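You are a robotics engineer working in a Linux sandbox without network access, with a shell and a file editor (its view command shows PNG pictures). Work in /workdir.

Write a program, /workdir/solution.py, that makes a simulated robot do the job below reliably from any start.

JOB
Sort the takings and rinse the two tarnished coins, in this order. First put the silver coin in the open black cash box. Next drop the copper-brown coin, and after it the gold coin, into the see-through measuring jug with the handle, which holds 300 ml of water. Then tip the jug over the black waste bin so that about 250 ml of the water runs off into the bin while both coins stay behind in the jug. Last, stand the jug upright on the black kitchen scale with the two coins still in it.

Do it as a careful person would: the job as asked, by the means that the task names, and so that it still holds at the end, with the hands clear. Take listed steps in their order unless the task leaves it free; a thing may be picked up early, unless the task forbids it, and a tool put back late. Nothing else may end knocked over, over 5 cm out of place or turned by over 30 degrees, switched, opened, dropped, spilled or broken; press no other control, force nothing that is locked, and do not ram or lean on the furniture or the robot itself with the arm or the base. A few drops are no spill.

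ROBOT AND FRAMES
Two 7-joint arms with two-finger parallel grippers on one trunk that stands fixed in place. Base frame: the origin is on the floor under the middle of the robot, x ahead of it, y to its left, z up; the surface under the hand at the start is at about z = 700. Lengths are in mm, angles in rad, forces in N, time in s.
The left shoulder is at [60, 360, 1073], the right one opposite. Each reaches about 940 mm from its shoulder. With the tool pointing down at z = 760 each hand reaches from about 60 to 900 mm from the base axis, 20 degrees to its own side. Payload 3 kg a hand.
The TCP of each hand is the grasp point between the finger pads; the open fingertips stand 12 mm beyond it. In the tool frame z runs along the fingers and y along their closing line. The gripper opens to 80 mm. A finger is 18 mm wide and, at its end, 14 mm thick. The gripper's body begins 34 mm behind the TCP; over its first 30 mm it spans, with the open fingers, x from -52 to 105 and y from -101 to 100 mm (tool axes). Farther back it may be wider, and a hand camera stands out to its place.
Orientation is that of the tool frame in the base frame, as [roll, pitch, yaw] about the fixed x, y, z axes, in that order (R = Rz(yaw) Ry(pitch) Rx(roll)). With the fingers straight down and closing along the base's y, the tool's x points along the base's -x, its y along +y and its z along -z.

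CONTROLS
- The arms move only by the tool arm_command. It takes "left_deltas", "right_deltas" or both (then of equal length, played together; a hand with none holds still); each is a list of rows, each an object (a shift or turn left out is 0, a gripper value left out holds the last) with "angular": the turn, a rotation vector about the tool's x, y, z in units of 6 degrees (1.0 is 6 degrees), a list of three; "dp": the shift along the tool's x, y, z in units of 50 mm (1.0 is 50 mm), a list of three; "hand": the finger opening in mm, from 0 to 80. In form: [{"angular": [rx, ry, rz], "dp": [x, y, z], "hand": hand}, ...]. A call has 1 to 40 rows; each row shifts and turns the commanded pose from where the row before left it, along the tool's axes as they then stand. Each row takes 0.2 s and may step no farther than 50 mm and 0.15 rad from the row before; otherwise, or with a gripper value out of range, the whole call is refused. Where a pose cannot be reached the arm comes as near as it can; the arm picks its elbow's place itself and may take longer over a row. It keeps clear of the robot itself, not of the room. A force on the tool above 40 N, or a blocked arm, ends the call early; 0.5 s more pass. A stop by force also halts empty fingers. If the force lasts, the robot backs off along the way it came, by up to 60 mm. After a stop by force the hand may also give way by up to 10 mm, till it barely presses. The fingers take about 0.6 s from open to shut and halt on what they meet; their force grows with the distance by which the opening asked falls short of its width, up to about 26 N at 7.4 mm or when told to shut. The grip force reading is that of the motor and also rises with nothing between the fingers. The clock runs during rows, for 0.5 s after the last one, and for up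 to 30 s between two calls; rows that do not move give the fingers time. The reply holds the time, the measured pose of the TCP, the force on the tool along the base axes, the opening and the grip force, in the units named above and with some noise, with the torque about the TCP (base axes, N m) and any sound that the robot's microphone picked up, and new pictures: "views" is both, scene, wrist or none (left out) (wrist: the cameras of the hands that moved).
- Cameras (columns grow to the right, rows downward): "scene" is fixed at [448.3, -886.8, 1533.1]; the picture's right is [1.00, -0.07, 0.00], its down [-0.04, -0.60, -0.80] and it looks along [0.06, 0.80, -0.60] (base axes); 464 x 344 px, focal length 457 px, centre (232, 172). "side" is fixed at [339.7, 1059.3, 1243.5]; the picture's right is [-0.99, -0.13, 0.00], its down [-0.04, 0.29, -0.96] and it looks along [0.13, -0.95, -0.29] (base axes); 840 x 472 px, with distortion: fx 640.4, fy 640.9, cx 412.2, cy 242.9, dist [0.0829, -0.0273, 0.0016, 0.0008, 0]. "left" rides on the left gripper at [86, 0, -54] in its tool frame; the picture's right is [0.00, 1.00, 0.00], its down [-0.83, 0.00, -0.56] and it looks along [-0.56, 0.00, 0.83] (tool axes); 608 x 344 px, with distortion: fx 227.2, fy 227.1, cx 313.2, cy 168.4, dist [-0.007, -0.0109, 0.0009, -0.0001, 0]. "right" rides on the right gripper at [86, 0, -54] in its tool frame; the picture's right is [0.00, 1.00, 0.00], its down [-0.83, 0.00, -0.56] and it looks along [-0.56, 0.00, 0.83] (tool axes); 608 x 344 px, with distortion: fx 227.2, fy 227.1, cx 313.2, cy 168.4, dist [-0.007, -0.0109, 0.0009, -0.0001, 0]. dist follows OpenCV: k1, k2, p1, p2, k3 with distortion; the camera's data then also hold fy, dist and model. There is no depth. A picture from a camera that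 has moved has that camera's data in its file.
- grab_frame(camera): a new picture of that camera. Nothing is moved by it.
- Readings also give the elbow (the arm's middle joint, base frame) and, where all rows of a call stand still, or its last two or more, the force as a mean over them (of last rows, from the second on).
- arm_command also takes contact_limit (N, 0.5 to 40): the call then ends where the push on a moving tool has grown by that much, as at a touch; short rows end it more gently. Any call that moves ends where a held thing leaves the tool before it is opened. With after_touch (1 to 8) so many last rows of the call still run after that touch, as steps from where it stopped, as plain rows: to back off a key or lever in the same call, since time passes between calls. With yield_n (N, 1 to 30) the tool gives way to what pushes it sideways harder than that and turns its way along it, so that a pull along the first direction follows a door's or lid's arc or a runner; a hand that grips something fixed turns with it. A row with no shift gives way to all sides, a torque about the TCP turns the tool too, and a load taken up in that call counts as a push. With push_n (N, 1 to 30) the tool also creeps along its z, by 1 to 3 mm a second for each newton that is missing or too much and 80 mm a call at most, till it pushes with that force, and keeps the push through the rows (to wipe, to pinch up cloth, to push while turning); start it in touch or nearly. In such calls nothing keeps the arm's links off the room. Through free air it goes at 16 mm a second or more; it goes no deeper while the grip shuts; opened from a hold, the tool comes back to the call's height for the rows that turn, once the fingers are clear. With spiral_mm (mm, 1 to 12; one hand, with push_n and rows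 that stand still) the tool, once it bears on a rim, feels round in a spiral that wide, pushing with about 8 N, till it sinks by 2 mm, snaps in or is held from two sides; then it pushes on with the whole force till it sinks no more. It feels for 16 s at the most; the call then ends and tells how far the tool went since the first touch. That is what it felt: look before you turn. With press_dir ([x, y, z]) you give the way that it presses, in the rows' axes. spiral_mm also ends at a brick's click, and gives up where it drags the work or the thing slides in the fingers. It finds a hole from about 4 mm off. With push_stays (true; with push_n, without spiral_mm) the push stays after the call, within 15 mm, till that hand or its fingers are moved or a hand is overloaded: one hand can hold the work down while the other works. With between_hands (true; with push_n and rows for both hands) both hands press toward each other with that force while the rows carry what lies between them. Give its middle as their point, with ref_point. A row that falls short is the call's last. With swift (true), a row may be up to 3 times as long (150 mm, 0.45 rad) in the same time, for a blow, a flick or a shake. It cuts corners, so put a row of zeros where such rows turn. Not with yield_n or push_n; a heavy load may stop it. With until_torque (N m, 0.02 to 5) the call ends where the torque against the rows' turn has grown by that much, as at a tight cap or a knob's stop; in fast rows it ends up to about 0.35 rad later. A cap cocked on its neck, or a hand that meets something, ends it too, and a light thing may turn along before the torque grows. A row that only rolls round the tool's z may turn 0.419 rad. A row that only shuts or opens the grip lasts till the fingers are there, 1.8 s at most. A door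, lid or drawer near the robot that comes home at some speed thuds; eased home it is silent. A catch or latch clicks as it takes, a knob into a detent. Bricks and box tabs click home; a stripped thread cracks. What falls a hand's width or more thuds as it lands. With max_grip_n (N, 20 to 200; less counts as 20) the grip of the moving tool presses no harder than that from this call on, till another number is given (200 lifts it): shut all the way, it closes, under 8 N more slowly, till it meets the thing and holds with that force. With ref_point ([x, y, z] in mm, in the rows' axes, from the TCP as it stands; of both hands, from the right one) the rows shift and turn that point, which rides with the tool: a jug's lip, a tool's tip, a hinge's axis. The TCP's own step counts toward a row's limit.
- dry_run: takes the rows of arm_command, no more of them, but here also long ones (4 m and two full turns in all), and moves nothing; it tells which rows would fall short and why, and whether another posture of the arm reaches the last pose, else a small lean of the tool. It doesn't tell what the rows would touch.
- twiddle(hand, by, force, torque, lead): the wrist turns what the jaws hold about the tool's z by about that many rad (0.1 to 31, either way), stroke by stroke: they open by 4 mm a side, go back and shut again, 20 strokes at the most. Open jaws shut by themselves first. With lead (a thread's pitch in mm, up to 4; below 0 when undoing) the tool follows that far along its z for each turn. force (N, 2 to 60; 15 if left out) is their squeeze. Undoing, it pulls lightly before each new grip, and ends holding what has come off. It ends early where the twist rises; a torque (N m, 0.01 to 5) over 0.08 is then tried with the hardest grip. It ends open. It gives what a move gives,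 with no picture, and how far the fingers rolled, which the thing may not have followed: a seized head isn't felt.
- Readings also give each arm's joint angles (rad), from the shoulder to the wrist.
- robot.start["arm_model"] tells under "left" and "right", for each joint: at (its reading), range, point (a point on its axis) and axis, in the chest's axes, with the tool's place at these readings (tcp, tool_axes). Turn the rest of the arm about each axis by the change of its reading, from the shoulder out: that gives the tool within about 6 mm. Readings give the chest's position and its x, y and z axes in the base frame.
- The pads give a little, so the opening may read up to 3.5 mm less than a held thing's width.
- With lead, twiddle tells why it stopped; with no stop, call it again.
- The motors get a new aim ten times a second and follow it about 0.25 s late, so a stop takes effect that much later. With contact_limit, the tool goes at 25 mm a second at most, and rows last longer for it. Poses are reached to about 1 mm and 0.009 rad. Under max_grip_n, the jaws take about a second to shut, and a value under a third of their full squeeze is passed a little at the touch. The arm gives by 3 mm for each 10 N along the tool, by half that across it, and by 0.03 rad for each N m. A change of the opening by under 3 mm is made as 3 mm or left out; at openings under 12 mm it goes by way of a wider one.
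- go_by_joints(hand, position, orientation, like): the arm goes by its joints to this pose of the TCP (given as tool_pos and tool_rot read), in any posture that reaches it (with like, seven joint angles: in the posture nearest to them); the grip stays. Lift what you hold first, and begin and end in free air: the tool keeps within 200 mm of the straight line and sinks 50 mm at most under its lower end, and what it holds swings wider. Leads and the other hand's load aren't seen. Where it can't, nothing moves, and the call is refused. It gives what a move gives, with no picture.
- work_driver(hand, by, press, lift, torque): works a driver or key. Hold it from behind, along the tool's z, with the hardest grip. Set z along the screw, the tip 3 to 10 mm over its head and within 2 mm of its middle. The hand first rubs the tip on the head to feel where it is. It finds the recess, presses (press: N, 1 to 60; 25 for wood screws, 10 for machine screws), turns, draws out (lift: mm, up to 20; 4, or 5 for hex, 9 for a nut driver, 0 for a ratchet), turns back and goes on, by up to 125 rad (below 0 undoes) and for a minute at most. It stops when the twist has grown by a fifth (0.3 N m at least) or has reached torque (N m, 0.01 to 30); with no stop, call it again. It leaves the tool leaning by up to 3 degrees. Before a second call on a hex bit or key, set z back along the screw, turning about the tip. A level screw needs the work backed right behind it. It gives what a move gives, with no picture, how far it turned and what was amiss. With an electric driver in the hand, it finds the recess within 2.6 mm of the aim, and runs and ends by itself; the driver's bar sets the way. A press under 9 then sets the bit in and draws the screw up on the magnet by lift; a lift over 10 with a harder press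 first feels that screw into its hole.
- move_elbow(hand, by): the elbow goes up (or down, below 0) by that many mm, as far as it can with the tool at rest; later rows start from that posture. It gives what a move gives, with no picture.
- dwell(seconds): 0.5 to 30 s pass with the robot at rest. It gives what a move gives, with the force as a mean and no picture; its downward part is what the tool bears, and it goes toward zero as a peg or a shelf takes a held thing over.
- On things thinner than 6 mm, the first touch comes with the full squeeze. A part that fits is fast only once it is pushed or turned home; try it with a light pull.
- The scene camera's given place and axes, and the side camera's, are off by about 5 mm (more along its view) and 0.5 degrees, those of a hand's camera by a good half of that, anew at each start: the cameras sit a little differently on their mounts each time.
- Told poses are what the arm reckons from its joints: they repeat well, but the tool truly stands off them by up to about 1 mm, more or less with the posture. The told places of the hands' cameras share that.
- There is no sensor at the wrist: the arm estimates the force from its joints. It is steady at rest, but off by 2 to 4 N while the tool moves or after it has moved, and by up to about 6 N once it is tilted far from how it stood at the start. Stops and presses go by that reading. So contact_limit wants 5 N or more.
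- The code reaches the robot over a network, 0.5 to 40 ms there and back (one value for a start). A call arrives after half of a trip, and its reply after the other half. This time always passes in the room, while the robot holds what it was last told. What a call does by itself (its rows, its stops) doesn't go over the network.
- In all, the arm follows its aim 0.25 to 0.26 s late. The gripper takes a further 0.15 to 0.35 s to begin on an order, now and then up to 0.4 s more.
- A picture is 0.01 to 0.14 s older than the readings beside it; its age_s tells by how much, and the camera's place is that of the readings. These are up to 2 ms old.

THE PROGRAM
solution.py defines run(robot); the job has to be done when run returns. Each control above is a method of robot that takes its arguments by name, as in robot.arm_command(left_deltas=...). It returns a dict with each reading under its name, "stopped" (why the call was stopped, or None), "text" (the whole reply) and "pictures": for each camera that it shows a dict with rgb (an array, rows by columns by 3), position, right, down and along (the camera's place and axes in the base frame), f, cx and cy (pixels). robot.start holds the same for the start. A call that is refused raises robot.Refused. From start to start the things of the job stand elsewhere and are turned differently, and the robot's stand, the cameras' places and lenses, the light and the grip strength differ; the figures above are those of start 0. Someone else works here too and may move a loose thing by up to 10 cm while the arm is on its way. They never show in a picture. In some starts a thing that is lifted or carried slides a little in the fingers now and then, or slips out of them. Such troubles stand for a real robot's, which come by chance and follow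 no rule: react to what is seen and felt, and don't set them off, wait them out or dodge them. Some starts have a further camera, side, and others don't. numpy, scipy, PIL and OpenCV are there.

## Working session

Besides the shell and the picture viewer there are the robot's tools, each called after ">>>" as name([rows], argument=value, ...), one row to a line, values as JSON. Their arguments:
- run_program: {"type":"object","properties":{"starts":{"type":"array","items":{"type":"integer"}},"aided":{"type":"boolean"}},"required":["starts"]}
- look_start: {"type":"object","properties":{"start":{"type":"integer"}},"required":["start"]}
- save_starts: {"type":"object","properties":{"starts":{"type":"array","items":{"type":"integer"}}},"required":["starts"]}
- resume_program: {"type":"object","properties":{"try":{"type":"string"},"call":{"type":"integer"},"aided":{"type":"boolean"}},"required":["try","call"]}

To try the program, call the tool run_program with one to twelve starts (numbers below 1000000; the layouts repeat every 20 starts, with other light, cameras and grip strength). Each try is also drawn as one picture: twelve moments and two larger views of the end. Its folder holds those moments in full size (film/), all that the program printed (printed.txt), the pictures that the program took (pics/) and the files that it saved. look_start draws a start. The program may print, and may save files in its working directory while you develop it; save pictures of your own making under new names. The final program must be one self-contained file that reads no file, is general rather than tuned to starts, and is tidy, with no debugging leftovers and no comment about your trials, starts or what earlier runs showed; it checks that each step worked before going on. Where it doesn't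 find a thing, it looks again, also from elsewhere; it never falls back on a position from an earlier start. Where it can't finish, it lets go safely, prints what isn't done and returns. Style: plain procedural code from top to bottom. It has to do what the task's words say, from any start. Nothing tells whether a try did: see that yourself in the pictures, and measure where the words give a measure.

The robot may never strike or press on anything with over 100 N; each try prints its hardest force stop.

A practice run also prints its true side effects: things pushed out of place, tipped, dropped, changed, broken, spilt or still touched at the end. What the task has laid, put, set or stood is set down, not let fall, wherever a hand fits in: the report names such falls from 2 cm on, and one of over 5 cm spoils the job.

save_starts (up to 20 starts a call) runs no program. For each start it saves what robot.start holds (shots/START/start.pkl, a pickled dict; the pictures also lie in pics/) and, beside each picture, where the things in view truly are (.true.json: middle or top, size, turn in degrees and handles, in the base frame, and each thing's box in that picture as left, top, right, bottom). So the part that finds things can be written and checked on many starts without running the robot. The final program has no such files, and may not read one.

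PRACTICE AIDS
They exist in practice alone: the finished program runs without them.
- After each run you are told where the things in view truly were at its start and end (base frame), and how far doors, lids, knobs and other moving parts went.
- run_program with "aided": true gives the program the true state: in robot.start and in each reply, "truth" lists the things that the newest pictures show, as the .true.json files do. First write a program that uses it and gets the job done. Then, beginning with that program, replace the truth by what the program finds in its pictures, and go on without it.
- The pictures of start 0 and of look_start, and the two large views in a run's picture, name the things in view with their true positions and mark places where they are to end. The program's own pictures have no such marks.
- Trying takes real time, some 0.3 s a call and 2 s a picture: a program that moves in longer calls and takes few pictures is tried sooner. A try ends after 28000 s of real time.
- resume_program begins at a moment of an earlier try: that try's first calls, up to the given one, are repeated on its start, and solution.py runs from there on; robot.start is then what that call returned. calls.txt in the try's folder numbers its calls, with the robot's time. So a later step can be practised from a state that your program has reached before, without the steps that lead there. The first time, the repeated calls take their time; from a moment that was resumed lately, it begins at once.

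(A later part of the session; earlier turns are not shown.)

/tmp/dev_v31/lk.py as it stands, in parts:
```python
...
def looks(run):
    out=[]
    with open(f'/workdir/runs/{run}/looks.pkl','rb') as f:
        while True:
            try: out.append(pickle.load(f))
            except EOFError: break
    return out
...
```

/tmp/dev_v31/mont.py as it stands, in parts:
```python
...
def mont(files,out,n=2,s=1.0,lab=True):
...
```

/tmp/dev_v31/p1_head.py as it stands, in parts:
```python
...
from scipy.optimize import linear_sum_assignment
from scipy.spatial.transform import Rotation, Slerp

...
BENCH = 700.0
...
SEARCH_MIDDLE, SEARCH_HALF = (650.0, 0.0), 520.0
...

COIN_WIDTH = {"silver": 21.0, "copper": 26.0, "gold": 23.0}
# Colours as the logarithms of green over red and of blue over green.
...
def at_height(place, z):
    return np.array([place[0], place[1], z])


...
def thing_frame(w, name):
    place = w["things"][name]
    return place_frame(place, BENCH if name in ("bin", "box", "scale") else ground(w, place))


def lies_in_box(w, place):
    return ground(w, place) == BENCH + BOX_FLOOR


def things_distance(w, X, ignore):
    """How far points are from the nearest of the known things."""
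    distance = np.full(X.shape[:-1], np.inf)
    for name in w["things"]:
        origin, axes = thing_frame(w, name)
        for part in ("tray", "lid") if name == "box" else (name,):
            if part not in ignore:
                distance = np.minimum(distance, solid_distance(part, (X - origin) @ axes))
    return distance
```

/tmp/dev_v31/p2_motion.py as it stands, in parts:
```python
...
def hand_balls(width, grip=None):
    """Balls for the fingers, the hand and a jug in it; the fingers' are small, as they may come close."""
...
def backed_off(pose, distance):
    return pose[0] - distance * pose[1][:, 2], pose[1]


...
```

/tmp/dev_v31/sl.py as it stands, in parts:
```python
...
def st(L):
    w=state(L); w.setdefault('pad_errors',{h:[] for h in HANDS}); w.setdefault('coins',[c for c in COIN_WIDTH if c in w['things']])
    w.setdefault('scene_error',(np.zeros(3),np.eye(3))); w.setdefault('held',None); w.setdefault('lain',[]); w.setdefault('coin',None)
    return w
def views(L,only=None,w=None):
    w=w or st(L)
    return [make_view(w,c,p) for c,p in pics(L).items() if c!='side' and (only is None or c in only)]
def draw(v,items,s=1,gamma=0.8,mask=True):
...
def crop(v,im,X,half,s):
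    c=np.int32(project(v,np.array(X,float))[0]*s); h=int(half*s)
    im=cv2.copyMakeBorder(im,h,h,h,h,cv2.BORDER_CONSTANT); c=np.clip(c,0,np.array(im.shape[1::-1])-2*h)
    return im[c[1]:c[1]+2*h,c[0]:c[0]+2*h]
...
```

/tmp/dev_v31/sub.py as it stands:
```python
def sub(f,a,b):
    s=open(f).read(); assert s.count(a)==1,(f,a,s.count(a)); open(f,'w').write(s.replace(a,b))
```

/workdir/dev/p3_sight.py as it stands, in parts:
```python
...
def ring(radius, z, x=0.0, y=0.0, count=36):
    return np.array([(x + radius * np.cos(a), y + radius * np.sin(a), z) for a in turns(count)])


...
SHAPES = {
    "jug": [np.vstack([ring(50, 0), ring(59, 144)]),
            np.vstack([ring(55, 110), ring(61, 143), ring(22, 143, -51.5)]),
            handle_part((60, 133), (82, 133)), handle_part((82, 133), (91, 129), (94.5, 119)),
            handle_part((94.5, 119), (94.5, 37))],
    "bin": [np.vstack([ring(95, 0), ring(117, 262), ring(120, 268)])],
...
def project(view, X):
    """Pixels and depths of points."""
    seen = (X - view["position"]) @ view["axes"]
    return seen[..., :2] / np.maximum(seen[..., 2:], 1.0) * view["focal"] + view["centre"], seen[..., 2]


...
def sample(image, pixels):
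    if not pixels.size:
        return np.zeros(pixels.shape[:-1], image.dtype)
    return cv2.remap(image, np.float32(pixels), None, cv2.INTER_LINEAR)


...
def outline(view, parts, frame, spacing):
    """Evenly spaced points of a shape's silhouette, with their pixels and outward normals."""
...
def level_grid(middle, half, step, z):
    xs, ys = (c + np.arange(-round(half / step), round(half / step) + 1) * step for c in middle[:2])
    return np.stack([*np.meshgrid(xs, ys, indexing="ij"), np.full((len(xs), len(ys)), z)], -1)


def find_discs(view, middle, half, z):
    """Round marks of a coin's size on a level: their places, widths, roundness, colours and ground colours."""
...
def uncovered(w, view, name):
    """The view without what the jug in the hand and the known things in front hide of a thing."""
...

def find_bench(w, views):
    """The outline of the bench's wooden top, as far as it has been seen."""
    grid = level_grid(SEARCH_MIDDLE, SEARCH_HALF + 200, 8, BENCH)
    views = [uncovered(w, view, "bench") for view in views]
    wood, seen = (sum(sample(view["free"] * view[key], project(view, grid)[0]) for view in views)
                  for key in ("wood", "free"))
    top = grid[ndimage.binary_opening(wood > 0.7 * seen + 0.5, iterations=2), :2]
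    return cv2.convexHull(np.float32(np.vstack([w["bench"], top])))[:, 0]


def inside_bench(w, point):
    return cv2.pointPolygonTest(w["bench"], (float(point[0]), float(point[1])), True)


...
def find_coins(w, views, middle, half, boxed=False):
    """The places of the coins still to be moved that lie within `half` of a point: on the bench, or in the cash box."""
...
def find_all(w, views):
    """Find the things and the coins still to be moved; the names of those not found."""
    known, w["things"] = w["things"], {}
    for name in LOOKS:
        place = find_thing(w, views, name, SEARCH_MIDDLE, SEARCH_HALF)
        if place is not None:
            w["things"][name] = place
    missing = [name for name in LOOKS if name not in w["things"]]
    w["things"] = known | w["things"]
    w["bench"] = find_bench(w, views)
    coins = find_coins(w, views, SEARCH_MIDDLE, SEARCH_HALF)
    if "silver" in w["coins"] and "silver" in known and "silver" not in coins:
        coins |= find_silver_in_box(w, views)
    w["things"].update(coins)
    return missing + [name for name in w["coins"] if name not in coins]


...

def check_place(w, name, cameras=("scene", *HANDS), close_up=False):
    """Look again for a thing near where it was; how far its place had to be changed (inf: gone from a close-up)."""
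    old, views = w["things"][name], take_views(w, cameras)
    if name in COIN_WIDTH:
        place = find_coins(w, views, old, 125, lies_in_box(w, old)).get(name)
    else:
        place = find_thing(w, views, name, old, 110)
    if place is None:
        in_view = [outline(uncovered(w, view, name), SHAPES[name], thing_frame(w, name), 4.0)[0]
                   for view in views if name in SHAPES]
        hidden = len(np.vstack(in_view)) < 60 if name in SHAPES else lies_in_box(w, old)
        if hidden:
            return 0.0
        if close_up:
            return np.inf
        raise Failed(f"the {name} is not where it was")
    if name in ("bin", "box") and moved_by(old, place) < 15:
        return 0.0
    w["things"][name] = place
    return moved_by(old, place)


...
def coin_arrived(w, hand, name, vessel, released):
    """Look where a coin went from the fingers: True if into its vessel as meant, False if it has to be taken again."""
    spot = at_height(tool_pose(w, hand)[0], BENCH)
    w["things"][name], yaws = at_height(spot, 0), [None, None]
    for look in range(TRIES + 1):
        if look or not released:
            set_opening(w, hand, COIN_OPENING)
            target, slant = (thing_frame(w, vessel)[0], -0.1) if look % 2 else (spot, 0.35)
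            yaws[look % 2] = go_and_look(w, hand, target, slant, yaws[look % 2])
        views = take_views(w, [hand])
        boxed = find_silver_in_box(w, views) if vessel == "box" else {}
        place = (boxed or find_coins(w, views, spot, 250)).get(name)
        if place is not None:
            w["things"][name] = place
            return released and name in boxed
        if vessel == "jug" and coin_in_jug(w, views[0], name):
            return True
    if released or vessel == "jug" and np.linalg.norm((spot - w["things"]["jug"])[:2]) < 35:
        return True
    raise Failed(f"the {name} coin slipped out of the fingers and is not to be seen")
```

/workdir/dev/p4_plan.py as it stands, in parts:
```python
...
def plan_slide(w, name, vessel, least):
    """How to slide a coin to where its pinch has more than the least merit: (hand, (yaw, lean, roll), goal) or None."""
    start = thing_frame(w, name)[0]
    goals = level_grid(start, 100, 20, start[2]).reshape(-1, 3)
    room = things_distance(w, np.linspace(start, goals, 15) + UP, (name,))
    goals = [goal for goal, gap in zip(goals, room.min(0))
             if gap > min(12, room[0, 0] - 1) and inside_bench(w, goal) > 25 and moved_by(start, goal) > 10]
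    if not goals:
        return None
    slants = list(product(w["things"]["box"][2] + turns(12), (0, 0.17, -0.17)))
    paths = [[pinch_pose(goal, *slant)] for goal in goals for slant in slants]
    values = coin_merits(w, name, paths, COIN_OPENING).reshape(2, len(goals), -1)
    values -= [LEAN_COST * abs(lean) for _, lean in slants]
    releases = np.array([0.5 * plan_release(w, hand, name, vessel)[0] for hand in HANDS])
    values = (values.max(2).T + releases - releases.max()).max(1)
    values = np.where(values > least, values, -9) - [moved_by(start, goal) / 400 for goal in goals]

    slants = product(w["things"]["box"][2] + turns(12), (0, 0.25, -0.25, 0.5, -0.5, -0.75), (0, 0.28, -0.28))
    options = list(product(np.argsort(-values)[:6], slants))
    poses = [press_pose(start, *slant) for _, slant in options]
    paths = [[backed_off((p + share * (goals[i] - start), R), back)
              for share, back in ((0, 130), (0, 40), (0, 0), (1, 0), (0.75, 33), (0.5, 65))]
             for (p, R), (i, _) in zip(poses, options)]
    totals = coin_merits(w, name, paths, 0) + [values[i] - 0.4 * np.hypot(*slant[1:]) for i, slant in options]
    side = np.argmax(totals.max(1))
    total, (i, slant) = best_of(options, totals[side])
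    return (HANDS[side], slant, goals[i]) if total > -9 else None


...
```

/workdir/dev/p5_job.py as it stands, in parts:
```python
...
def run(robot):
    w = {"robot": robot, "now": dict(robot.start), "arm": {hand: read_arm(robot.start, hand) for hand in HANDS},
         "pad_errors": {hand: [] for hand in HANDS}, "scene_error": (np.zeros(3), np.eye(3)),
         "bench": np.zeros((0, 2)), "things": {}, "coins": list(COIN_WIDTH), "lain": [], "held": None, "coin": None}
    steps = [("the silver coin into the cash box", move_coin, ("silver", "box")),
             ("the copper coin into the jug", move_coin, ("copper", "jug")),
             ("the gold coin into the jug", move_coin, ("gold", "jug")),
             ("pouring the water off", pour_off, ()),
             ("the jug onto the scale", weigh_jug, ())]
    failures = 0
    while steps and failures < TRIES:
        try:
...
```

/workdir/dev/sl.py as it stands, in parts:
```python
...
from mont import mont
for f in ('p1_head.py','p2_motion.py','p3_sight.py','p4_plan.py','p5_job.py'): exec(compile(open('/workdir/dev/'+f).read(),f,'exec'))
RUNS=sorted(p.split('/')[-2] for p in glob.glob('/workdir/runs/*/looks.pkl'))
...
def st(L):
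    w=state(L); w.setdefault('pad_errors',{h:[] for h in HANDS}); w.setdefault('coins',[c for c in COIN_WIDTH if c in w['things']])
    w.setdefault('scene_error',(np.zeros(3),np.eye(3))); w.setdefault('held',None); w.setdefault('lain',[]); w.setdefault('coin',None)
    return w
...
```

```bash
cd /workdir/dev; cat > tr.py <<'E'
import sys,re,glob
run,pat,n=sys.argv[1],sys.argv[2],int(sys.argv[3]); k=int(sys.argv[4]) if len(sys.argv)>4 else 0
L=open(f'/workdir/runs/{run}/trace.txt').read().split('\n'); i=[j for j,l in enumerate(L) if re.search(pat,l)][k]; c=0
for l in L[i:]:
    if re.match(r'\d+ ',l):
        if not re.search('stopped|set_opening<pick|slide_coin<slide|topple',l) or 'travel' in l and 'stopped' not in l: continue
        l=re.sub(r' q \[.*?\]','',l); l=re.sub(r'stopped in row (\d+) \(\w+ hand\): ','STOP\\1 ',l)[:190]
    elif re.search(r'check \w+ [\d.]+ \w+ e[\d.]+ y-?\d+$',l): continue
    print(l[:190]); c+=1
    if c>=n: break
E
python3 tr.py 038_start200 "DROP copper flat" 24; echo; python3 tr.py 038_start201 "DROP silver flat" 30 1; echo; python3 tr.py 038_start202 "DROP silver flat" 22 1
```

```text
  DROP copper flat [ 608. -106.  700.] gap 44 from 140
  arrived copper released False -> False calls 7 [606.0, -106.0, 701.0] copper e2.5 y0
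  PINCH copper [ 604. -106.    0.] -10.67 right [1.83 0.38]
  SLIDE copper right [-3.1   0.5   0.28] [ 604. -106.    0.] [684. -86. 700.]
101 160.5 set_opening<touch_coin<slide_coin<slide_coin right 1 [517.1, -558.1, 1280.1] [-3.136, 0.353, -1.894] F [-0.9, 0.0, 1.6] w 0.0  
112 174.7 move<touch_down<touch_coin<slide_coin right 14 [603.9, -97.9, 719.7] [-2.864, 0.502, 0.04] F [-0.9, -0.2, 2.8] w 0.0 STOP11 the force on the tool changed by as much as was asked; t
   TRUTH copper moved [ 606. -106.] -> [679. -88.] [679.0, -88.0, 701.0] 90.0 0
113 179.7 move<slide_coin<slide_coin<move_coin right 22 [684.3, -78.2, 719.7] [-2.866, 0.492, 0.039] F [-2.7, 0.9, 5.5] w 0.0  
114 182.2 move<slide_coin<slide_coin<move_coin right 10 [665.3, -132.2, 826.0] [-2.859, 0.508, 0.042] F [-0.5, 2.1, 0.5] w 0.0  
  PINCH copper [685. -87.   0.] 0.0 left [2.49 0.  ]
127 203.8 move<touch_down<touch_coin<pick_up_coin left 15 [676.8, -87.4, 713.7] [3.14, 0.002, -0.655] F [0.3, 0.0, -0.7] w 41.7 STOP10 the force on the tool changed by as much as was asked; 
128 205.1 set_opening<pick_up_coin<move_coin<run left 1 [676.7, -87.7, 714.2] [3.14, 0.002, -0.655] F [-0.4, 0.1, 1.0] w 0.0  
129 206.2 set_opening<pick_up_coin<move_coin<run left 1 [676.9, -87.6, 713.7] [3.14, 0.0, -0.653] F [-0.3, 0.6, -0.3] w 41.7  
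  PINCH copper [677. -88.   0.] -0.34 left [2.36 0.  ]
142 219.8 move<touch_down<touch_coin<pick_up_coin left 15 [679.1, -88.1, 713.8] [3.138, -0.004, -0.787] F [0.6, 0.2, -0.1] w 41.7 STOP10 the force on the tool changed by as much as was asked
   TRUTH copper moved [680. -88.] -> [677. -95.] [677.0, -95.0, 701.0] 81.0 0
143 221.5 set_opening<pick_up_coin<move_coin<run left 1 [678.1, -88.2, 714.6] [-3.138, 0.0, -0.789] F [-1.1, 0.5, 0.7] w 0.0  
   TRUTH copper moved [677. -95.] -> [ 671. -101.] [671.0, -101.0, 701.0] 81.0 0
144 222.6 set_opening<pick_up_coin<move_coin<run left 1 [678.6, -88.0, 714.6] [-3.14, -0.002, -0.787] F [-0.7, 1.6, 1.7] w 41.4  
  PINCH copper [678. -88.   0.] -0.56 right [ 0.65 -0.1 ]
  PINCH copper [ 671. -101.    0.] -0.76 right [3.67 0.1 ]
165 254.1 move<touch_down<touch_coin<pick_up_coin right 14 [668.8, -102.5, 714.3] [3.141, 0.097, 0.527] F [0.2, 0.2, 2.2] w 42.0 STOP9 the force on the tool changed by as much as was asked; 
166 255.8 set_opening<pick_up_coin<move_coin<run right 1 [668.9, -102.5, 715.0] [3.141, 0.096, 0.527] F [-0.1, 0.5, 3.5] w 0.0  
   TRUTH copper moved [ 672. -101.] -> [ 675. -105.] [675.0, -105.0, 701.0] 80.0 0

  DROP silver flat [ 454. -194.  700.] gap 16 from 80
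  arrived silver released False -> False calls 7 [452.0, -194.0, 701.0] silver e0.4 y0
  PINCH silver [ 452. -194.    0.] -10.48 right [ 2.62 -0.26]
  SLIDE silver left [ 2.53 -0.75  0.28] [ 452. -194.    0.] [ 412. -194.  700.]
181 357.6 set_opening<touch_coin<slide_coin<slide_coin left 1 [519.2, 559.8, 1281.0] [3.138, 0.351, 1.892] F [-1.3, 0.7, -2.3] w 0.0  
192 373.6 move<touch_down<touch_coin<slide_coin left 15 [452.9, -185.3, 719.1] [-2.869, -0.751, -0.611] F [0.0, 1.4, 0.2] w 0.0 STOP10 the force on the tool changed by as much as was asked; 
   TRUTH silver moved [ 452. -194.] -> [ 413. -193.] [413.0, -193.0, 701.0] -124.0 0
193 376.5 move<slide_coin<slide_coin<move_coin left 12 [414.0, -185.0, 718.6] [-2.868, -0.751, -0.611] F [1.4, 1.7, 2.7] w 0.0  
194 378.8 move<slide_coin<slide_coin<move_coin left 9 [362.3, -165.5, 808.4] [-2.864, -0.747, -0.613] F [-1.0, 1.1, -2.4] w 0.0  
  PINCH silver [ 413. -195.    0.] -0.1 left [2.62 0.  ]
  check silver inf silver e0.8 y0
  PINCH silver [ 411. -193.    0.] -0.31 left [2.62 0.  ]
  check silver inf silver e0.8 y0
  PINCH silver [ 411. -193.    0.] -0.84 right [2.62 0.1 ]
  check silver inf silver e2.5 y0
  PINCH silver [ 415. -193.    0.] -1.15 right [2.62 0.1 ]
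  SLIDE silver left [2.53 0.   0.  ] [ 415. -193.    0.] [ 395. -213.  700.]
226 424.3 set_opening<touch_coin<slide_coin<slide_coin left 1 [519.9, 560.0, 1280.4] [3.136, 0.345, 1.89] F [0.9, 1.4, -0.1] w 0.0  
239 442.5 move<touch_down<touch_coin<slide_coin left 14 [411.4, -193.6, 714.8] [-3.138, 0.004, -0.613] F [-0.3, -0.3, 0.7] w 0.0 STOP11 the force on the tool changed by as much as was asked;
   TRUTH silver moved [ 413. -193.] -> [ 398. -212.] [398.0, -212.0, 701.0] -124.0 0
240 444.9 move<slide_coin<slide_coin<move_coin left 9 [395.4, -212.9, 714.4] [-3.138, 0.002, -0.613] F [1.9, 2.9, 3.4] w 0.0  
241 447.4 move<slide_coin<slide_coin<move_coin left 10 [410.8, -193.6, 842.7] [-3.138, 0.002, -0.622] F [-1.2, 0.3, -3.7] w 0.0  
  PINCH silver [ 395. -213.    0.] 0.0 left [2.49 0.  ]
  check silver inf silver e2.2 y0
  PINCH silver [ 397. -213.    0.] -0.3 left [2.62 0.  ]
  check silver inf silver e1.8 y0
  PINCH silver [ 397. -212.    0.] -0.6 left [2.49 0.  ]
  check silver inf silver e1.8 y0
  PINCH silver [ 397. -213.    0.] -1.17 right [2.62 0.1 ]
  SLIDE silver left [ 2.53 -0.25  0.  ] [ 397. -213.    0.] [ 357. -213.  700.]

  DROP silver flat [ 539. -181.  700.] gap 20 from 50
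  arrived silver released False -> False calls 3 [540.0, -181.0, 705.0] silver e1.4 y0
  PINCH silver [ 541. -181.    0.] -10.24 right [2.49 0.  ]
  SLIDE silver right [ 6.18  0.   -0.28] [ 541. -181.    0.] [ 621. -241.  704.]
145 300.3 set_opening<touch_coin<slide_coin<slide_coin right 1 [499.0, -249.8, 930.9] [-3.14, -0.003, -2.094] F [0.8, -0.7, -1.2] w 0.0  
156 312.2 move<touch_down<touch_coin<slide_coin right 14 [539.8, -172.9, 721.8] [2.864, 0.0, 3.031] F [1.8, -0.5, -1.4] w 0.0 STOP9 the force on the tool changed by as much as was asked; the
   TRUTH silver moved [ 540. -181.] -> [ 619. -236.] [619.0, -236.0, 705.0] 31.0 0
157 318.3 move<slide_coin<slide_coin<move_coin right 28 [620.6, -232.2, 720.9] [2.866, 0.0, 3.033] F [-1.5, 2.3, 6.5] w 0.0  
158 321.4 move<slide_coin<slide_coin<move_coin right 12 [535.7, -210.5, 842.7] [2.857, 0.0, 3.037] F [0.4, 0.5, -1.0] w 0.0  
  PINCH silver [ 620. -240.    0.] -0.56 right [ 4.19 -0.26]
169 336.2 move<touch_down<touch_coin<pick_up_coin right 14 [622.5, -232.1, 718.5] [3.14, -0.265, 1.047] F [1.0, 0.4, -0.6] w 41.6 STOP9 the force on the tool changed by as much as was asked;
170 337.8 set_opening<pick_up_coin<move_coin<run right 1 [621.5, -231.5, 718.4] [-3.14, -0.258, 1.047] F [1.4, 1.0, -0.5] w 20.0  
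   TRUTH silver moved [ 619. -236.] -> [ 617. -239.] [617.0, -239.0, 716.0] 31.0 0
   TRUTH silver moved [ 617. -239.] -> [ 611. -246.] [611.0, -246.0, 748.0] 31.0 0
   TRUTH silver moved [ 612. -246.] -> [ 633. -288.] [633.0, -288.0, 740.0] 54.0 15
  arrived silver released True -> True calls 1 [633.0, -288.0, 705.0] 
  PINCH copper [420.  53.   0.] -0.16 right [0.  0.1]
195 365.3 move<touch_down<touch_coin<pick_up_coin right 14 [424.9, 53.9, 713.5] [3.14, 0.101, 3.136] F [1.3, -0.3, 0.0] w 41.9 STOP10 the force on the tool changed by as much as was asked; t
196 366.4 set_opening<pick_up_coin<move_coin<run right 1 [424.9, 53.8, 713.5] [3.14, 0.101, -3.142] F [1.6, -0.2, -0.5] w 24.2  
   TRUTH copper moved [418.  53.] -> [415.  54.] [415.0, 54.0, 745.0] 36.0 0
   TRUTH copper moved [415.  54.] -> [545. -56.] [545.0, -56.0, 827.0] 36.0 0
  DROP copper flat [550. -56. 700.] gap 51 from 140
```

```bash
cd /workdir/dev; grep -n -B3 -A1 "TRUTH box" ../runs/038_start202/trace.txt | cut -c1-200 | head -30; cat > k5.py <<'E'
from sl import *
Ls=looks('038_start201'); ims=[]
for i,L in enumerate(Ls):
    if L['tag']=='check_place' and L['name']=='silver':
        w=st(L); old=w['things']['silver']; V=views(L); r=find_coins(w,V,old,125,lies_in_box(w,old))
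        if 'silver' not in r and len(ims)<3:
            v=V[0]; ds=find_discs(v,old,40,BENCH+2); print(i,[{k:np.round(x,2) for k,x in d.items()} for d in ds],inside_bench(w,old))
            ims.append(draw(uncovered(w,v,'bench'),[]))
L=looks('038_start203')
k=[i for i,M in enumerate(L) if M['tag']=='coin_arrived' and M['raw']['silver']['tilt']==90 and M['raw']['silver']['centre'][2]>713]
for i in k[:3]: ims.append(draw(views(L[i])[0],[]))
mont(ims,'/workdir/v/a.png',2)
E
python3 k5.py; grep -n "left the tool" -A3 ../runs/038_start203/trace.txt | tail -5 | cut -c1-220
```

```text
201-229 420.7 move<reach<touch_coin<slide_coin right 11 [541.2, -47.5, 725.4] [2.861, 0.25, -2.201] F [2.0, -0.8, 0.5] w 0.0 q [0.58, 0.71, -0.01, 2.04, 0.97, 0.44, -1.3]  
202-230 423.3 move<touch_down<touch_coin<slide_coin right 14 [542.0, -47.7, 719.1] [2.862, 0.251, -2.201] F [2.5, 0.1, 1.9] w 0.0 q [0.57, 0.73, -0.01, 2.02, 0.97, 0.44, -1.31] stopped in row 11 (righ
203-   TRUTH silver moved [ 633. -288.] -> [ 665. -327.] [665.0, -327.0, 705.0] 52.0 0
204:   TRUTH box moved [ 595. -269.] -> [ 629. -314.] [629.0, -314.0, 727.0] 137.0 0
205-   TRUTH copper moved [546. -57.] -> [ 602. -113.] [602.0, -113.0, 701.0] 36.0 0
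11 [] 48.366250571627624
51 [] 101.80189441076423
54 [] 101.80189441076423
--
171:199 361.6 move<deliver_coin<deliver_coin<move_coin right 11 [476.8, -222.2, 780.0] [-3.14, 0.03, -2.929] F [0.5, 1.6, 0.2] w 0.0 q [-0.01, 0.36, 0.25, 2.57, -0.44, 0.21, 0.43] stopped in row 6 (right hand): the held 
172-200 362.8 set_opening<coin_arrived<coin_arrived<move_coin right 1 [477.1, -222.2, 779.8] [-3.14, 0.03, -2.929] F [0.1, 2.0, 0.2] w 42.2 q [-0.01, 0.36, 0.24, 2.57, -0.44, 0.21, 0.43]  
173-201 366.9 move<reach<travel<go_and_look right 16 [516.4, -291.7, 930.5] [3.141, -0.004, -1.045] F [1.2, 1.2, 0.0] w 42.2 q [-0.53, -0.04, 0.68, 2.51, 0.03, 0.66, -1.97]  
174-203 371.7 move<reach<travel<go_and_look right 16 [595.2, -252.4, 929.7] [3.138, -0.007, 3.138] F [0.8, 2.2, 0.0] w 42.2 q [-0.36, 0.22, 0.56, 2.22, -0.17, 0.75, 0.32]  
```

View /workdir/v/a.png

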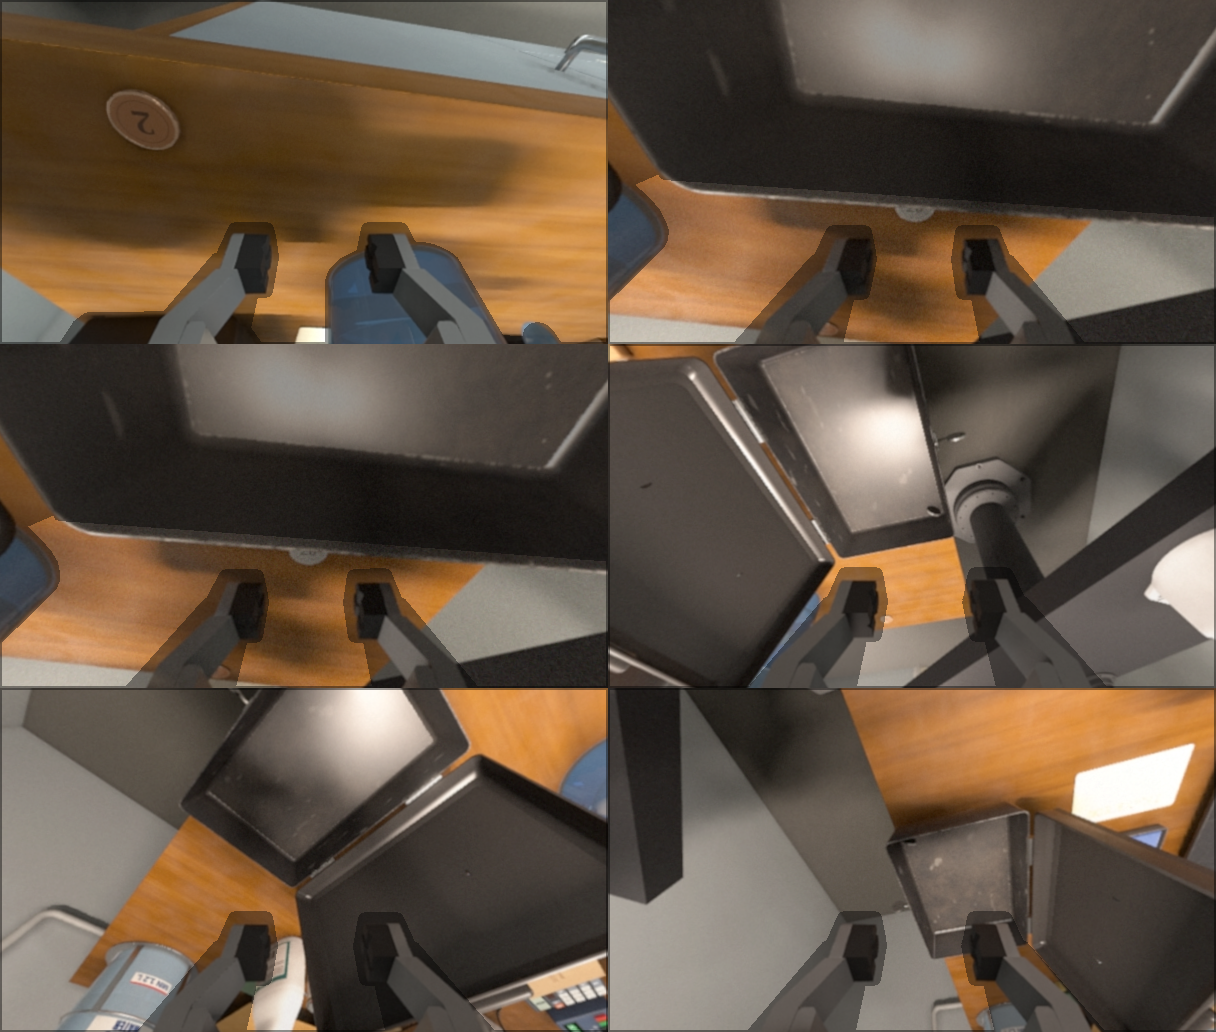

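```bash
cd /workdir/dev; sed -n '190,208p' ../runs/038_start202/trace.txt | cut -c1-230; cat > k6.py <<'E'
from sl import *
Ls=looks('038_start202'); L=[M for M in Ls if M['now']['time_s']<424][-1]; w=st(L); print({k:np.round(v,2) for k,v in w['things'].items()},L['truth']['box'])
R=Rotation.from_euler('xyz',[2.862,0.251,-2.201]).as_matrix()
for s in (0,.25,.5,.75,1):
    p=np.array([542,-47.7,719.1])+s*np.array([60,-60,0]); B=hand_balls(0); X=p+B[:,:3]@R.T; g=things_distance(w,X,('copper',))-B[:,3]; i=g.argmin(); print(s,g.min().round(1),B[i],X[i].round())
E
python3 k6.py; ls ../runs/038_start202/pics | grep png | awk -F_ '$1>255 && $1<290' | tr '\n' ' '
```

```text
  PINCH copper [546. -57.   0.] -1.35 left [0.92 0.38]
  SLIDE copper right [ 7.23  0.25 -0.28] [546. -57.   0.] [ 606. -117.  700.]
218 406.6 move<reach<travel<park left 19 [518.9, 560.3, 1278.3] [3.14, 0.356, 1.89] F [1.5, 1.2, -0.6] w 41.9 q [1.28, -0.98, -1.08, 1.68, -0.56, 1.75, -1.07]  
219 408.6 lift_elbow<park<touch_coin<slide_coin left 0 [519.8, 560.2, 1278.8] [3.14, 0.356, 1.892] F [0.4, 0.5, -0.9] w 41.9 q [0.37, -0.2, -0.82, 1.71, 0.21, 1.61, -1.68]  
220 409.9 set_opening<touch_coin<slide_coin<slide_coin right 1 [521.0, -560.5, 1279.1] [3.14, 0.349, -1.889] F [1.0, 0.5, -0.5] w 0.0 q [0.26, -0.18, -0.73, 1.7, 0.23, 1.62, -1.7]  
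221 414.0 move<reach<travel<touch_coin right 16 [552.7, -92.9, 840.4] [2.859, 0.251, -2.197] F [0.7, -0.1, -0.9] w 0.0 q [0.61, 0.42, -0.17, 2.18, 0.8, 0.62, -1.2]  
  check jug 2.3 jug e0.5 y-2
225 415.6 move<reach<touch_coin<slide_coin right 1 [552.6, -95.2, 839.3] [2.859, 0.253, -2.206] F [1.7, 0.6, -0.7] w 0.0 q [0.61, 0.41, -0.16, 2.18, 0.81, 0.62, -1.2]  
  check copper 0.6 copper e0.7 y0
227 417.2 move<reach<touch_coin<slide_coin right 4 [548.5, -77.0, 793.0] [2.867, 0.25, -2.195] F [2.1, 0.3, 0.5] w 0.0 q [0.6, 0.53, -0.11, 2.14, 0.88, 0.54, -1.25]  
  check copper 0.0 copper e0.7 y0
229 420.7 move<reach<touch_coin<slide_coin right 11 [541.2, -47.5, 725.4] [2.861, 0.25, -2.201] F [2.0, -0.8, 0.5] w 0.0 q [0.58, 0.71, -0.01, 2.04, 0.97, 0.44, -1.3]  
230 423.3 move<touch_down<touch_coin<slide_coin right 14 [542.0, -47.7, 719.1] [2.862, 0.251, -2.201] F [2.5, 0.1, 1.9] w 0.0 q [0.57, 0.73, -0.01, 2.02, 0.97, 0.44, -1.31] stopped in row 11 (right hand): the force on the tool cha
   TRUTH silver moved [ 633. -288.] -> [ 665. -327.] [665.0, -327.0, 705.0] 52.0 0
   TRUTH box moved [ 595. -269.] -> [ 629. -314.] [629.0, -314.0, 727.0] 137.0 0
   TRUTH copper moved [546. -57.] -> [ 602. -113.] [602.0, -113.0, 701.0] 36.0 0
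231 428.4 move<slide_coin<slide_coin<move_coin right 23 [599.4, -104.1, 719.3] [2.875, 0.225, -2.224] F [-4.2, 7.0, 9.8] w 0.0 q [0.5, 0.78, -0.09, 1.92, 0.87, 0.54, -1.28]  
232 430.9 move<slide_coin<slide_coin<move_coin right 10 [553.3, -102.3, 836.3] [2.851, 0.274, -2.171] F [1.6, -0.1, -0.9] w 0.0 q [0.55, 0.42, -0.12, 2.18, 0.81, 0.62, -1.26]  
  PINCH copper [ 603. -113.    0.] 0.0 right [1.05 0.  ]
{'bin': array([891.23, 382.88,   0.  ]), 'jug': array([549.8 ,  45.48,  -0.64]), 'scale': array([890.22,   0.91,  -2.36]), 'box': array([ 595.91, -271.8 ,    2.51]), 'gold': array([656. , 310.5,   0. ]), 'copper': array([545.67, -56.11,   0.  ])} [ 595.   -269.      2.51]
0 7.1 [-39.   7. -55.  17.] [563. -33. 782.]
0.25 -11.9 [ 94.   0. -66.  24.] [ 509. -160.  757.]
0.5 -18.5 [ 94.   0. -66.  24.] [ 524. -175.  757.]
0.75 0.9 [ 94.   0. -66.  24.] [ 539. -190.  757.]
1 11.2 [  0. -52. -62.  31.] [ 650. -156.  763.]
256_right.png 258_right.png 260_right.png 267_scene.png 268_left.png 269_right.png 271_right.png 273_right.png 288_right.png 
```

```bash
cd /workdir/dev; grep -E "TRUTH gold|arrived gold|TRUTH jug" ../runs/038_start201/trace.txt | tail -22 | cut -c1-150; python3 - <<'E'
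from sl import *
Ls=looks('038_start201'); k=[i for i,M in enumerate(Ls) if M['tag']=='coin_arrived']; ims=[]
for L in [Ls[k[-5]],Ls[k[-4]],Ls[k[-2]],Ls[-1]]:
    v=views(L)[0]; w=st(L); ims.append(crop(v,draw(v,[],2,mask=False),at_height(w['things']['jug'],BENCH+20),75,2))
mont(ims,'/workdir/v/a.png',4)
E
```

```text
   TRUTH gold moved [603. 244.] -> [598.  42.] [598.0, 42.0, 829.0] -135.0 0
  arrived gold released False -> False calls 7 [599.0, 43.0, 701.0] gold e1.9 y0
   TRUTH jug moved [512. -18.] -> [450. -10.] [458.0, 2.0, 815.0] 57.0 0
   TRUTH gold moved [598.  41.] -> [531. -30.] [531.0, -30.0, 998.0] 113.0 79
   TRUTH gold moved [531. -30.] -> [593. -45.] [593.0, -45.0, 765.0] 150.0 90
   TRUTH gold moved [593. -45.] -> [587. -57.] [587.0, -57.0, 701.0] 139.0 0
   TRUTH gold moved [589. -57.] -> [592. -55.] [592.0, -55.0, 746.0] 139.0 0
   TRUTH gold moved [592. -55.] -> [539. 155.] [539.0, 155.0, 712.0] -48.0 0
  arrived gold released False -> False calls 3 [539.0, 154.0, 701.0] gold e1.4 y0
   TRUTH gold moved [540. 153.] -> [459.  -4.] [459.0, -4.0, 932.0] -11.0 0
   TRUTH gold moved [458.  -1.] -> [473.   2.] [473.0, 2.0, 716.0] -57.0 90
  arrived gold released True -> True calls 10 [473.0, 2.0, 716.0] 
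   TRUTH jug moved [449.  -9.] -> [740. 231.] [740.0, 217.0, 1070.0] -89.0 1
   TRUTH jug moved [740. 230.] -> [798. 204.] [798.0, 190.0, 1093.0] -88.0 46
   TRUTH jug moved [797. 202.] -> [800. 211.] [801.0, 197.0, 1089.0] -87.0 62
   TRUTH jug moved [800. 211.] -> [802. 220.] [803.0, 206.0, 1081.0] -86.0 72
   TRUTH jug moved [800. 221.] -> [799. 227.] [801.0, 213.0, 1076.0] -83.0 78
   TRUTH jug moved [800. 228.] -> [802. 205.] [802.0, 191.0, 1094.0] -88.0 50
   TRUTH jug moved [802. 205.] -> [742. 234.] [742.0, 220.0, 1070.0] -88.0 1
   TRUTH jug moved [742. 234.] -> [817. -71.] [805.0, -64.0, 847.0] 151.0 0
   TRUTH jug moved [817. -71.] -> [821. -72.] [809.0, -65.0, 804.0] 151.0 1
```

View /workdir/v/a.png

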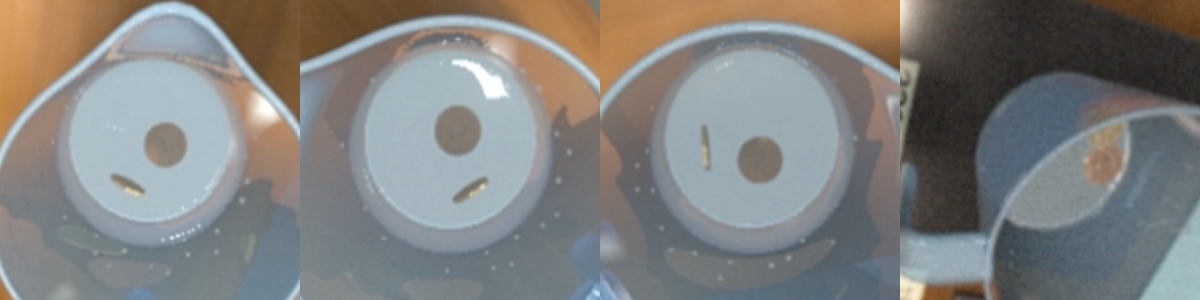

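```bash
cd /workdir/dev; python3 - <<'E'
from sub import sub
f='p1_head.py'
sub(f,"from scipy.spatial.transform import","from scipy.spatial import KDTree\nfrom scipy.spatial.transform import")
sub(f,'''    """How far points are from the nearest of the known things."""
    distance = np.full(X.shape[:-1], np.inf)
''','''    """How far points are from the nearest of the known things, or from where the bench is not bare."""
    distance = w["clutter"].query(X, distance_upper_bound=100)[0]
''')
sub(f,'''COIN_WIDTH = {''','''VESSEL = {"silver": "box", "copper": "jug", "gold": "jug"}
COIN_WIDTH = {''')
f='p3_sight.py'
sub(f,'''def find_bench(w, views):
    """The outline of the bench's wooden top, as far as it has been seen."""''','''def map_bench(w, views):
    """Note the outline of the bench's wooden top, as far as it has been seen, and the places that are not bare wood."""''')
sub(f,'''    return cv2.convexHull(np.float32(np.vstack([w["bench"], top])))[:, 0]
''','''    w["bench"] = cv2.convexHull(np.float32(np.vstack([w["bench"], top])))[:, 0]
    w["clutter"] = KDTree(grid[ndimage.binary_opening(wood < 0.4 * seen - 0.5, iterations=2)])
''')
sub(f,'''    w["bench"] = find_bench(w, views)
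''','''    map_bench(w, views)
''')
sub(f,'''def check_place(w, name, cameras''','''def is_hidden(w, views, name):
    """Whether the fingers and the known things leave too little of a thing in sight to find it."""
    frame = thing_frame(w, name)
    if name in SHAPES:
        return sum(len(outline(uncovered(w, view, name), SHAPES[name], frame, 4.0)[0]) for view in views) < 60
    rim = frame[0] + ring(COIN_WIDTH[name] / 2, 0)[None]
    return all(sample(uncovered(w, view, "bench")["free"], project(view, rim)[0]).mean() < 0.8 for view in views)


def check_place(w, name, cameras''')
sub(f,'''        in_view = [outline(uncovered(w, view, name), SHAPES[name], thing_frame(w, name), 4.0)[0]
                   for view in views if name in SHAPES]
        hidden = len(np.vstack(in_view)) < 60 if name in SHAPES else lies_in_box(w, old)
        if hidden:
''','''        if is_hidden(w, views, name):
''')
sub(f,'''    if released or vessel == "jug" and np.linalg.norm((spot - w["things"]["jug"])[:2]) < 35:
        return True
''','''    if released:
        return True
''')
f='p4_plan.py'
sub(f,'''    paths = [[backed_off((p + share * (goals[i] - start), R), back)
              for share, back in ((0, 130), (0, 40), (0, 0), (1, 0), (0.75, 33), (0.5, 65))]
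''','''    stages = (0, 130), (0, 40), *((share, 0) for share in np.linspace(0, 1, 6)), (0.75, 33), (0.5, 65)
    paths = [[backed_off((p + share * (goals[i] - start), R), back) for share, back in stages]
''')
f='p5_job.py'
sub(f,'''"bench": np.zeros((0, 2)), "things": {},''','''"bench": np.zeros((0, 2)), "clutter": KDTree(np.zeros((0, 3))),
         "things": {},''')
sub('sl.py',"w.setdefault('lain',[]);","w.setdefault('lain',[]); w.setdefault('clutter',KDTree(np.zeros((0,3))));")
E
grep -n "vessel" p3_sight.py p4_plan.py p5_job.py hook_sight.py | cut -c1-170
cat > k7.py <<'E'
from sl import *
ims=[]
for run in ('038_start200','038_start201','038_start202','033_start128','021_start1','020_start90'):
    Ls=looks(run); V=sum([views(M) for M in Ls[:5]],[]); w=st(Ls[5]); map_bench(w,V)
    g=level_grid(SEARCH_MIDDLE,480,2.4,BENCH); v=V[-2]; im=np.uint8(sample(v['rgb'],project(v,g)[0]))[...,::-1].copy()
    t=time.time(); d=w['clutter'].query(g,distance_upper_bound=100)[0]; print(time.time()-t,d.size)
    im[d<6]=im[d<6]*0.5+np.array([0,100,0]); ims.append(im)
mont(ims,'/workdir/v/a.png',3)
print(KDTree(np.zeros((0,3))).query(np.ones((2,2,3)),distance_upper_bound=100)[0],KDTree(np.zeros((0,3))).query(np.ones(3),distance_upper_bound=100)[0])
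E
python3 k7.py
```

```text
p3_sight.py:536:def coin_arrived(w, hand, name, vessel, released):
p3_sight.py:537:    """Look where a coin went from the fingers: True if into its vessel as meant, False if it has to be taken again."""
p3_sight.py:543:            target, slant = (thing_frame(w, vessel)[0], -0.1) if look % 2 else (spot, 0.35)
p3_sight.py:546:        boxed = find_silver_in_box(w, views) if vessel == "box" else {}
p3_sight.py:551:        if vessel == "jug" and coin_in_jug(w, views[0], name):
p4_plan.py:36:def release_pose(w, vessel, spot, yaw, lean):
p4_plan.py:38:    place = w["things"][vessel]
p4_plan.py:40:    return raised(pose, 12 if vessel == "box" else JUG_HEIGHT - 24)
p4_plan.py:43:def plan_release(w, hand, name, vessel):
p4_plan.py:45:    along = w["things"][vessel][2]
p4_plan.py:46:    if vessel == "box":
p4_plan.py:54:    poses = [release_pose(w, vessel, *option) for option in options]
p4_plan.py:55:    paths = [[raised(pose, HOVER[vessel]), raised(pose, 30), pose] for pose in poses]
p4_plan.py:57:    if vessel == "box":
p4_plan.py:59:    ignore = ("tray",) if vessel == "box" else ("jug",)
p4_plan.py:69:def plan_pinch(w, name, vessel, misses):
p4_plan.py:70:    """How to take a coin with the most room, in a hand that reaches its vessel: (merit, hand, (yaw, lean)).
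p4_plan.py:81:    side = np.argmax(values.max(1) + [0.5 * plan_release(w, hand, name, vessel)[0] for hand in HANDS])
p4_plan.py:86:def plan_slide(w, name, vessel, least):
p4_plan.py:99:    releases = np.array([0.5 * plan_release(w, hand, name, vessel)[0] for hand in HANDS])
p5_job.py:65:def fall_risk(w, vessel):
p5_job.py:66:    """A cost for ways on which a coin that slipped would fall far, off the bench or into the wrong vessel."""
p5_job.py:68:             for trap, radius in (("jug", 105), ("bin", 150), ("box", 130)) if trap != vessel]
p5_job.py:84:def deliver_coin(w, hand, name, vessel):
p5_job.py:89:        way = plan_release(w, hand, name, vessel)[1]
p5_job.py:90:        hover = raised(release_pose(w, vessel, *way), HOVER[vessel])
p5_job.py:91:        path = route(w, hand, hover, hand_balls(25), (name, "tray"), BENCH + 80, fall_risk(w, vessel))
p5_job.py:93:            raise Failed(f"there is no clear way to the {vessel}")
p5_job.py:94:        halt = before_box(w, path) if vessel == "box" else len(path)
p5_job.py:96:        if not arrived or check_place(w, vessel) > 14:
p5_job.py:98:        pose = release_pose(w, vessel, *way)
p5_job.py:110:    raise Failed(f"the {name} coin could not be brought to the {vessel}")
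p5_job.py:113:def move_coin(w, name, vessel):
p5_job.py:114:    """Take a coin to its vessel; one that slips is taken again from where it lands."""
p5_job.py:118:        value, hand, slant = plan_pinch(w, name, vessel, misses)
p5_job.py:119:        slide = plan_slide(w, name, vessel, value + 0.15) if value < -1.15 else None
p5_job.py:129:            released = deliver_coin(w, hand, name, vessel)
p5_job.py:131:            if coin_arrived(w, hand, name, vessel, released):
p5_job.py:136:    if vessel != "box" or not lies_in_box(w, w["things"][name]):
hook_sight.py:27:def coin_arrived(w, hand, name, vessel, released):
hook_sight.py:28:    n0 = DEV['n']; r = _coin_arrived(w, hand, name, vessel, released); t = DEV['raw'].get(name)
hook_sight.py:31:def plan_pinch(w, name, vessel, misses):
hook_sight.py:32:    r = _plan_pinch(w, name, vessel, misses); T('  PINCH', name, np.round(w['things'][name]), round(r[0], 2), r[1], np.round(r[2], 2)); return r
0.08691573143005371 160801
0.06737208366394043 160801
0.09934401512145996 160801
0.10875391960144043 160801
0.11550498008728027 160801
0.07073116302490234 160801
[[inf inf]
 [inf inf]] inf
```

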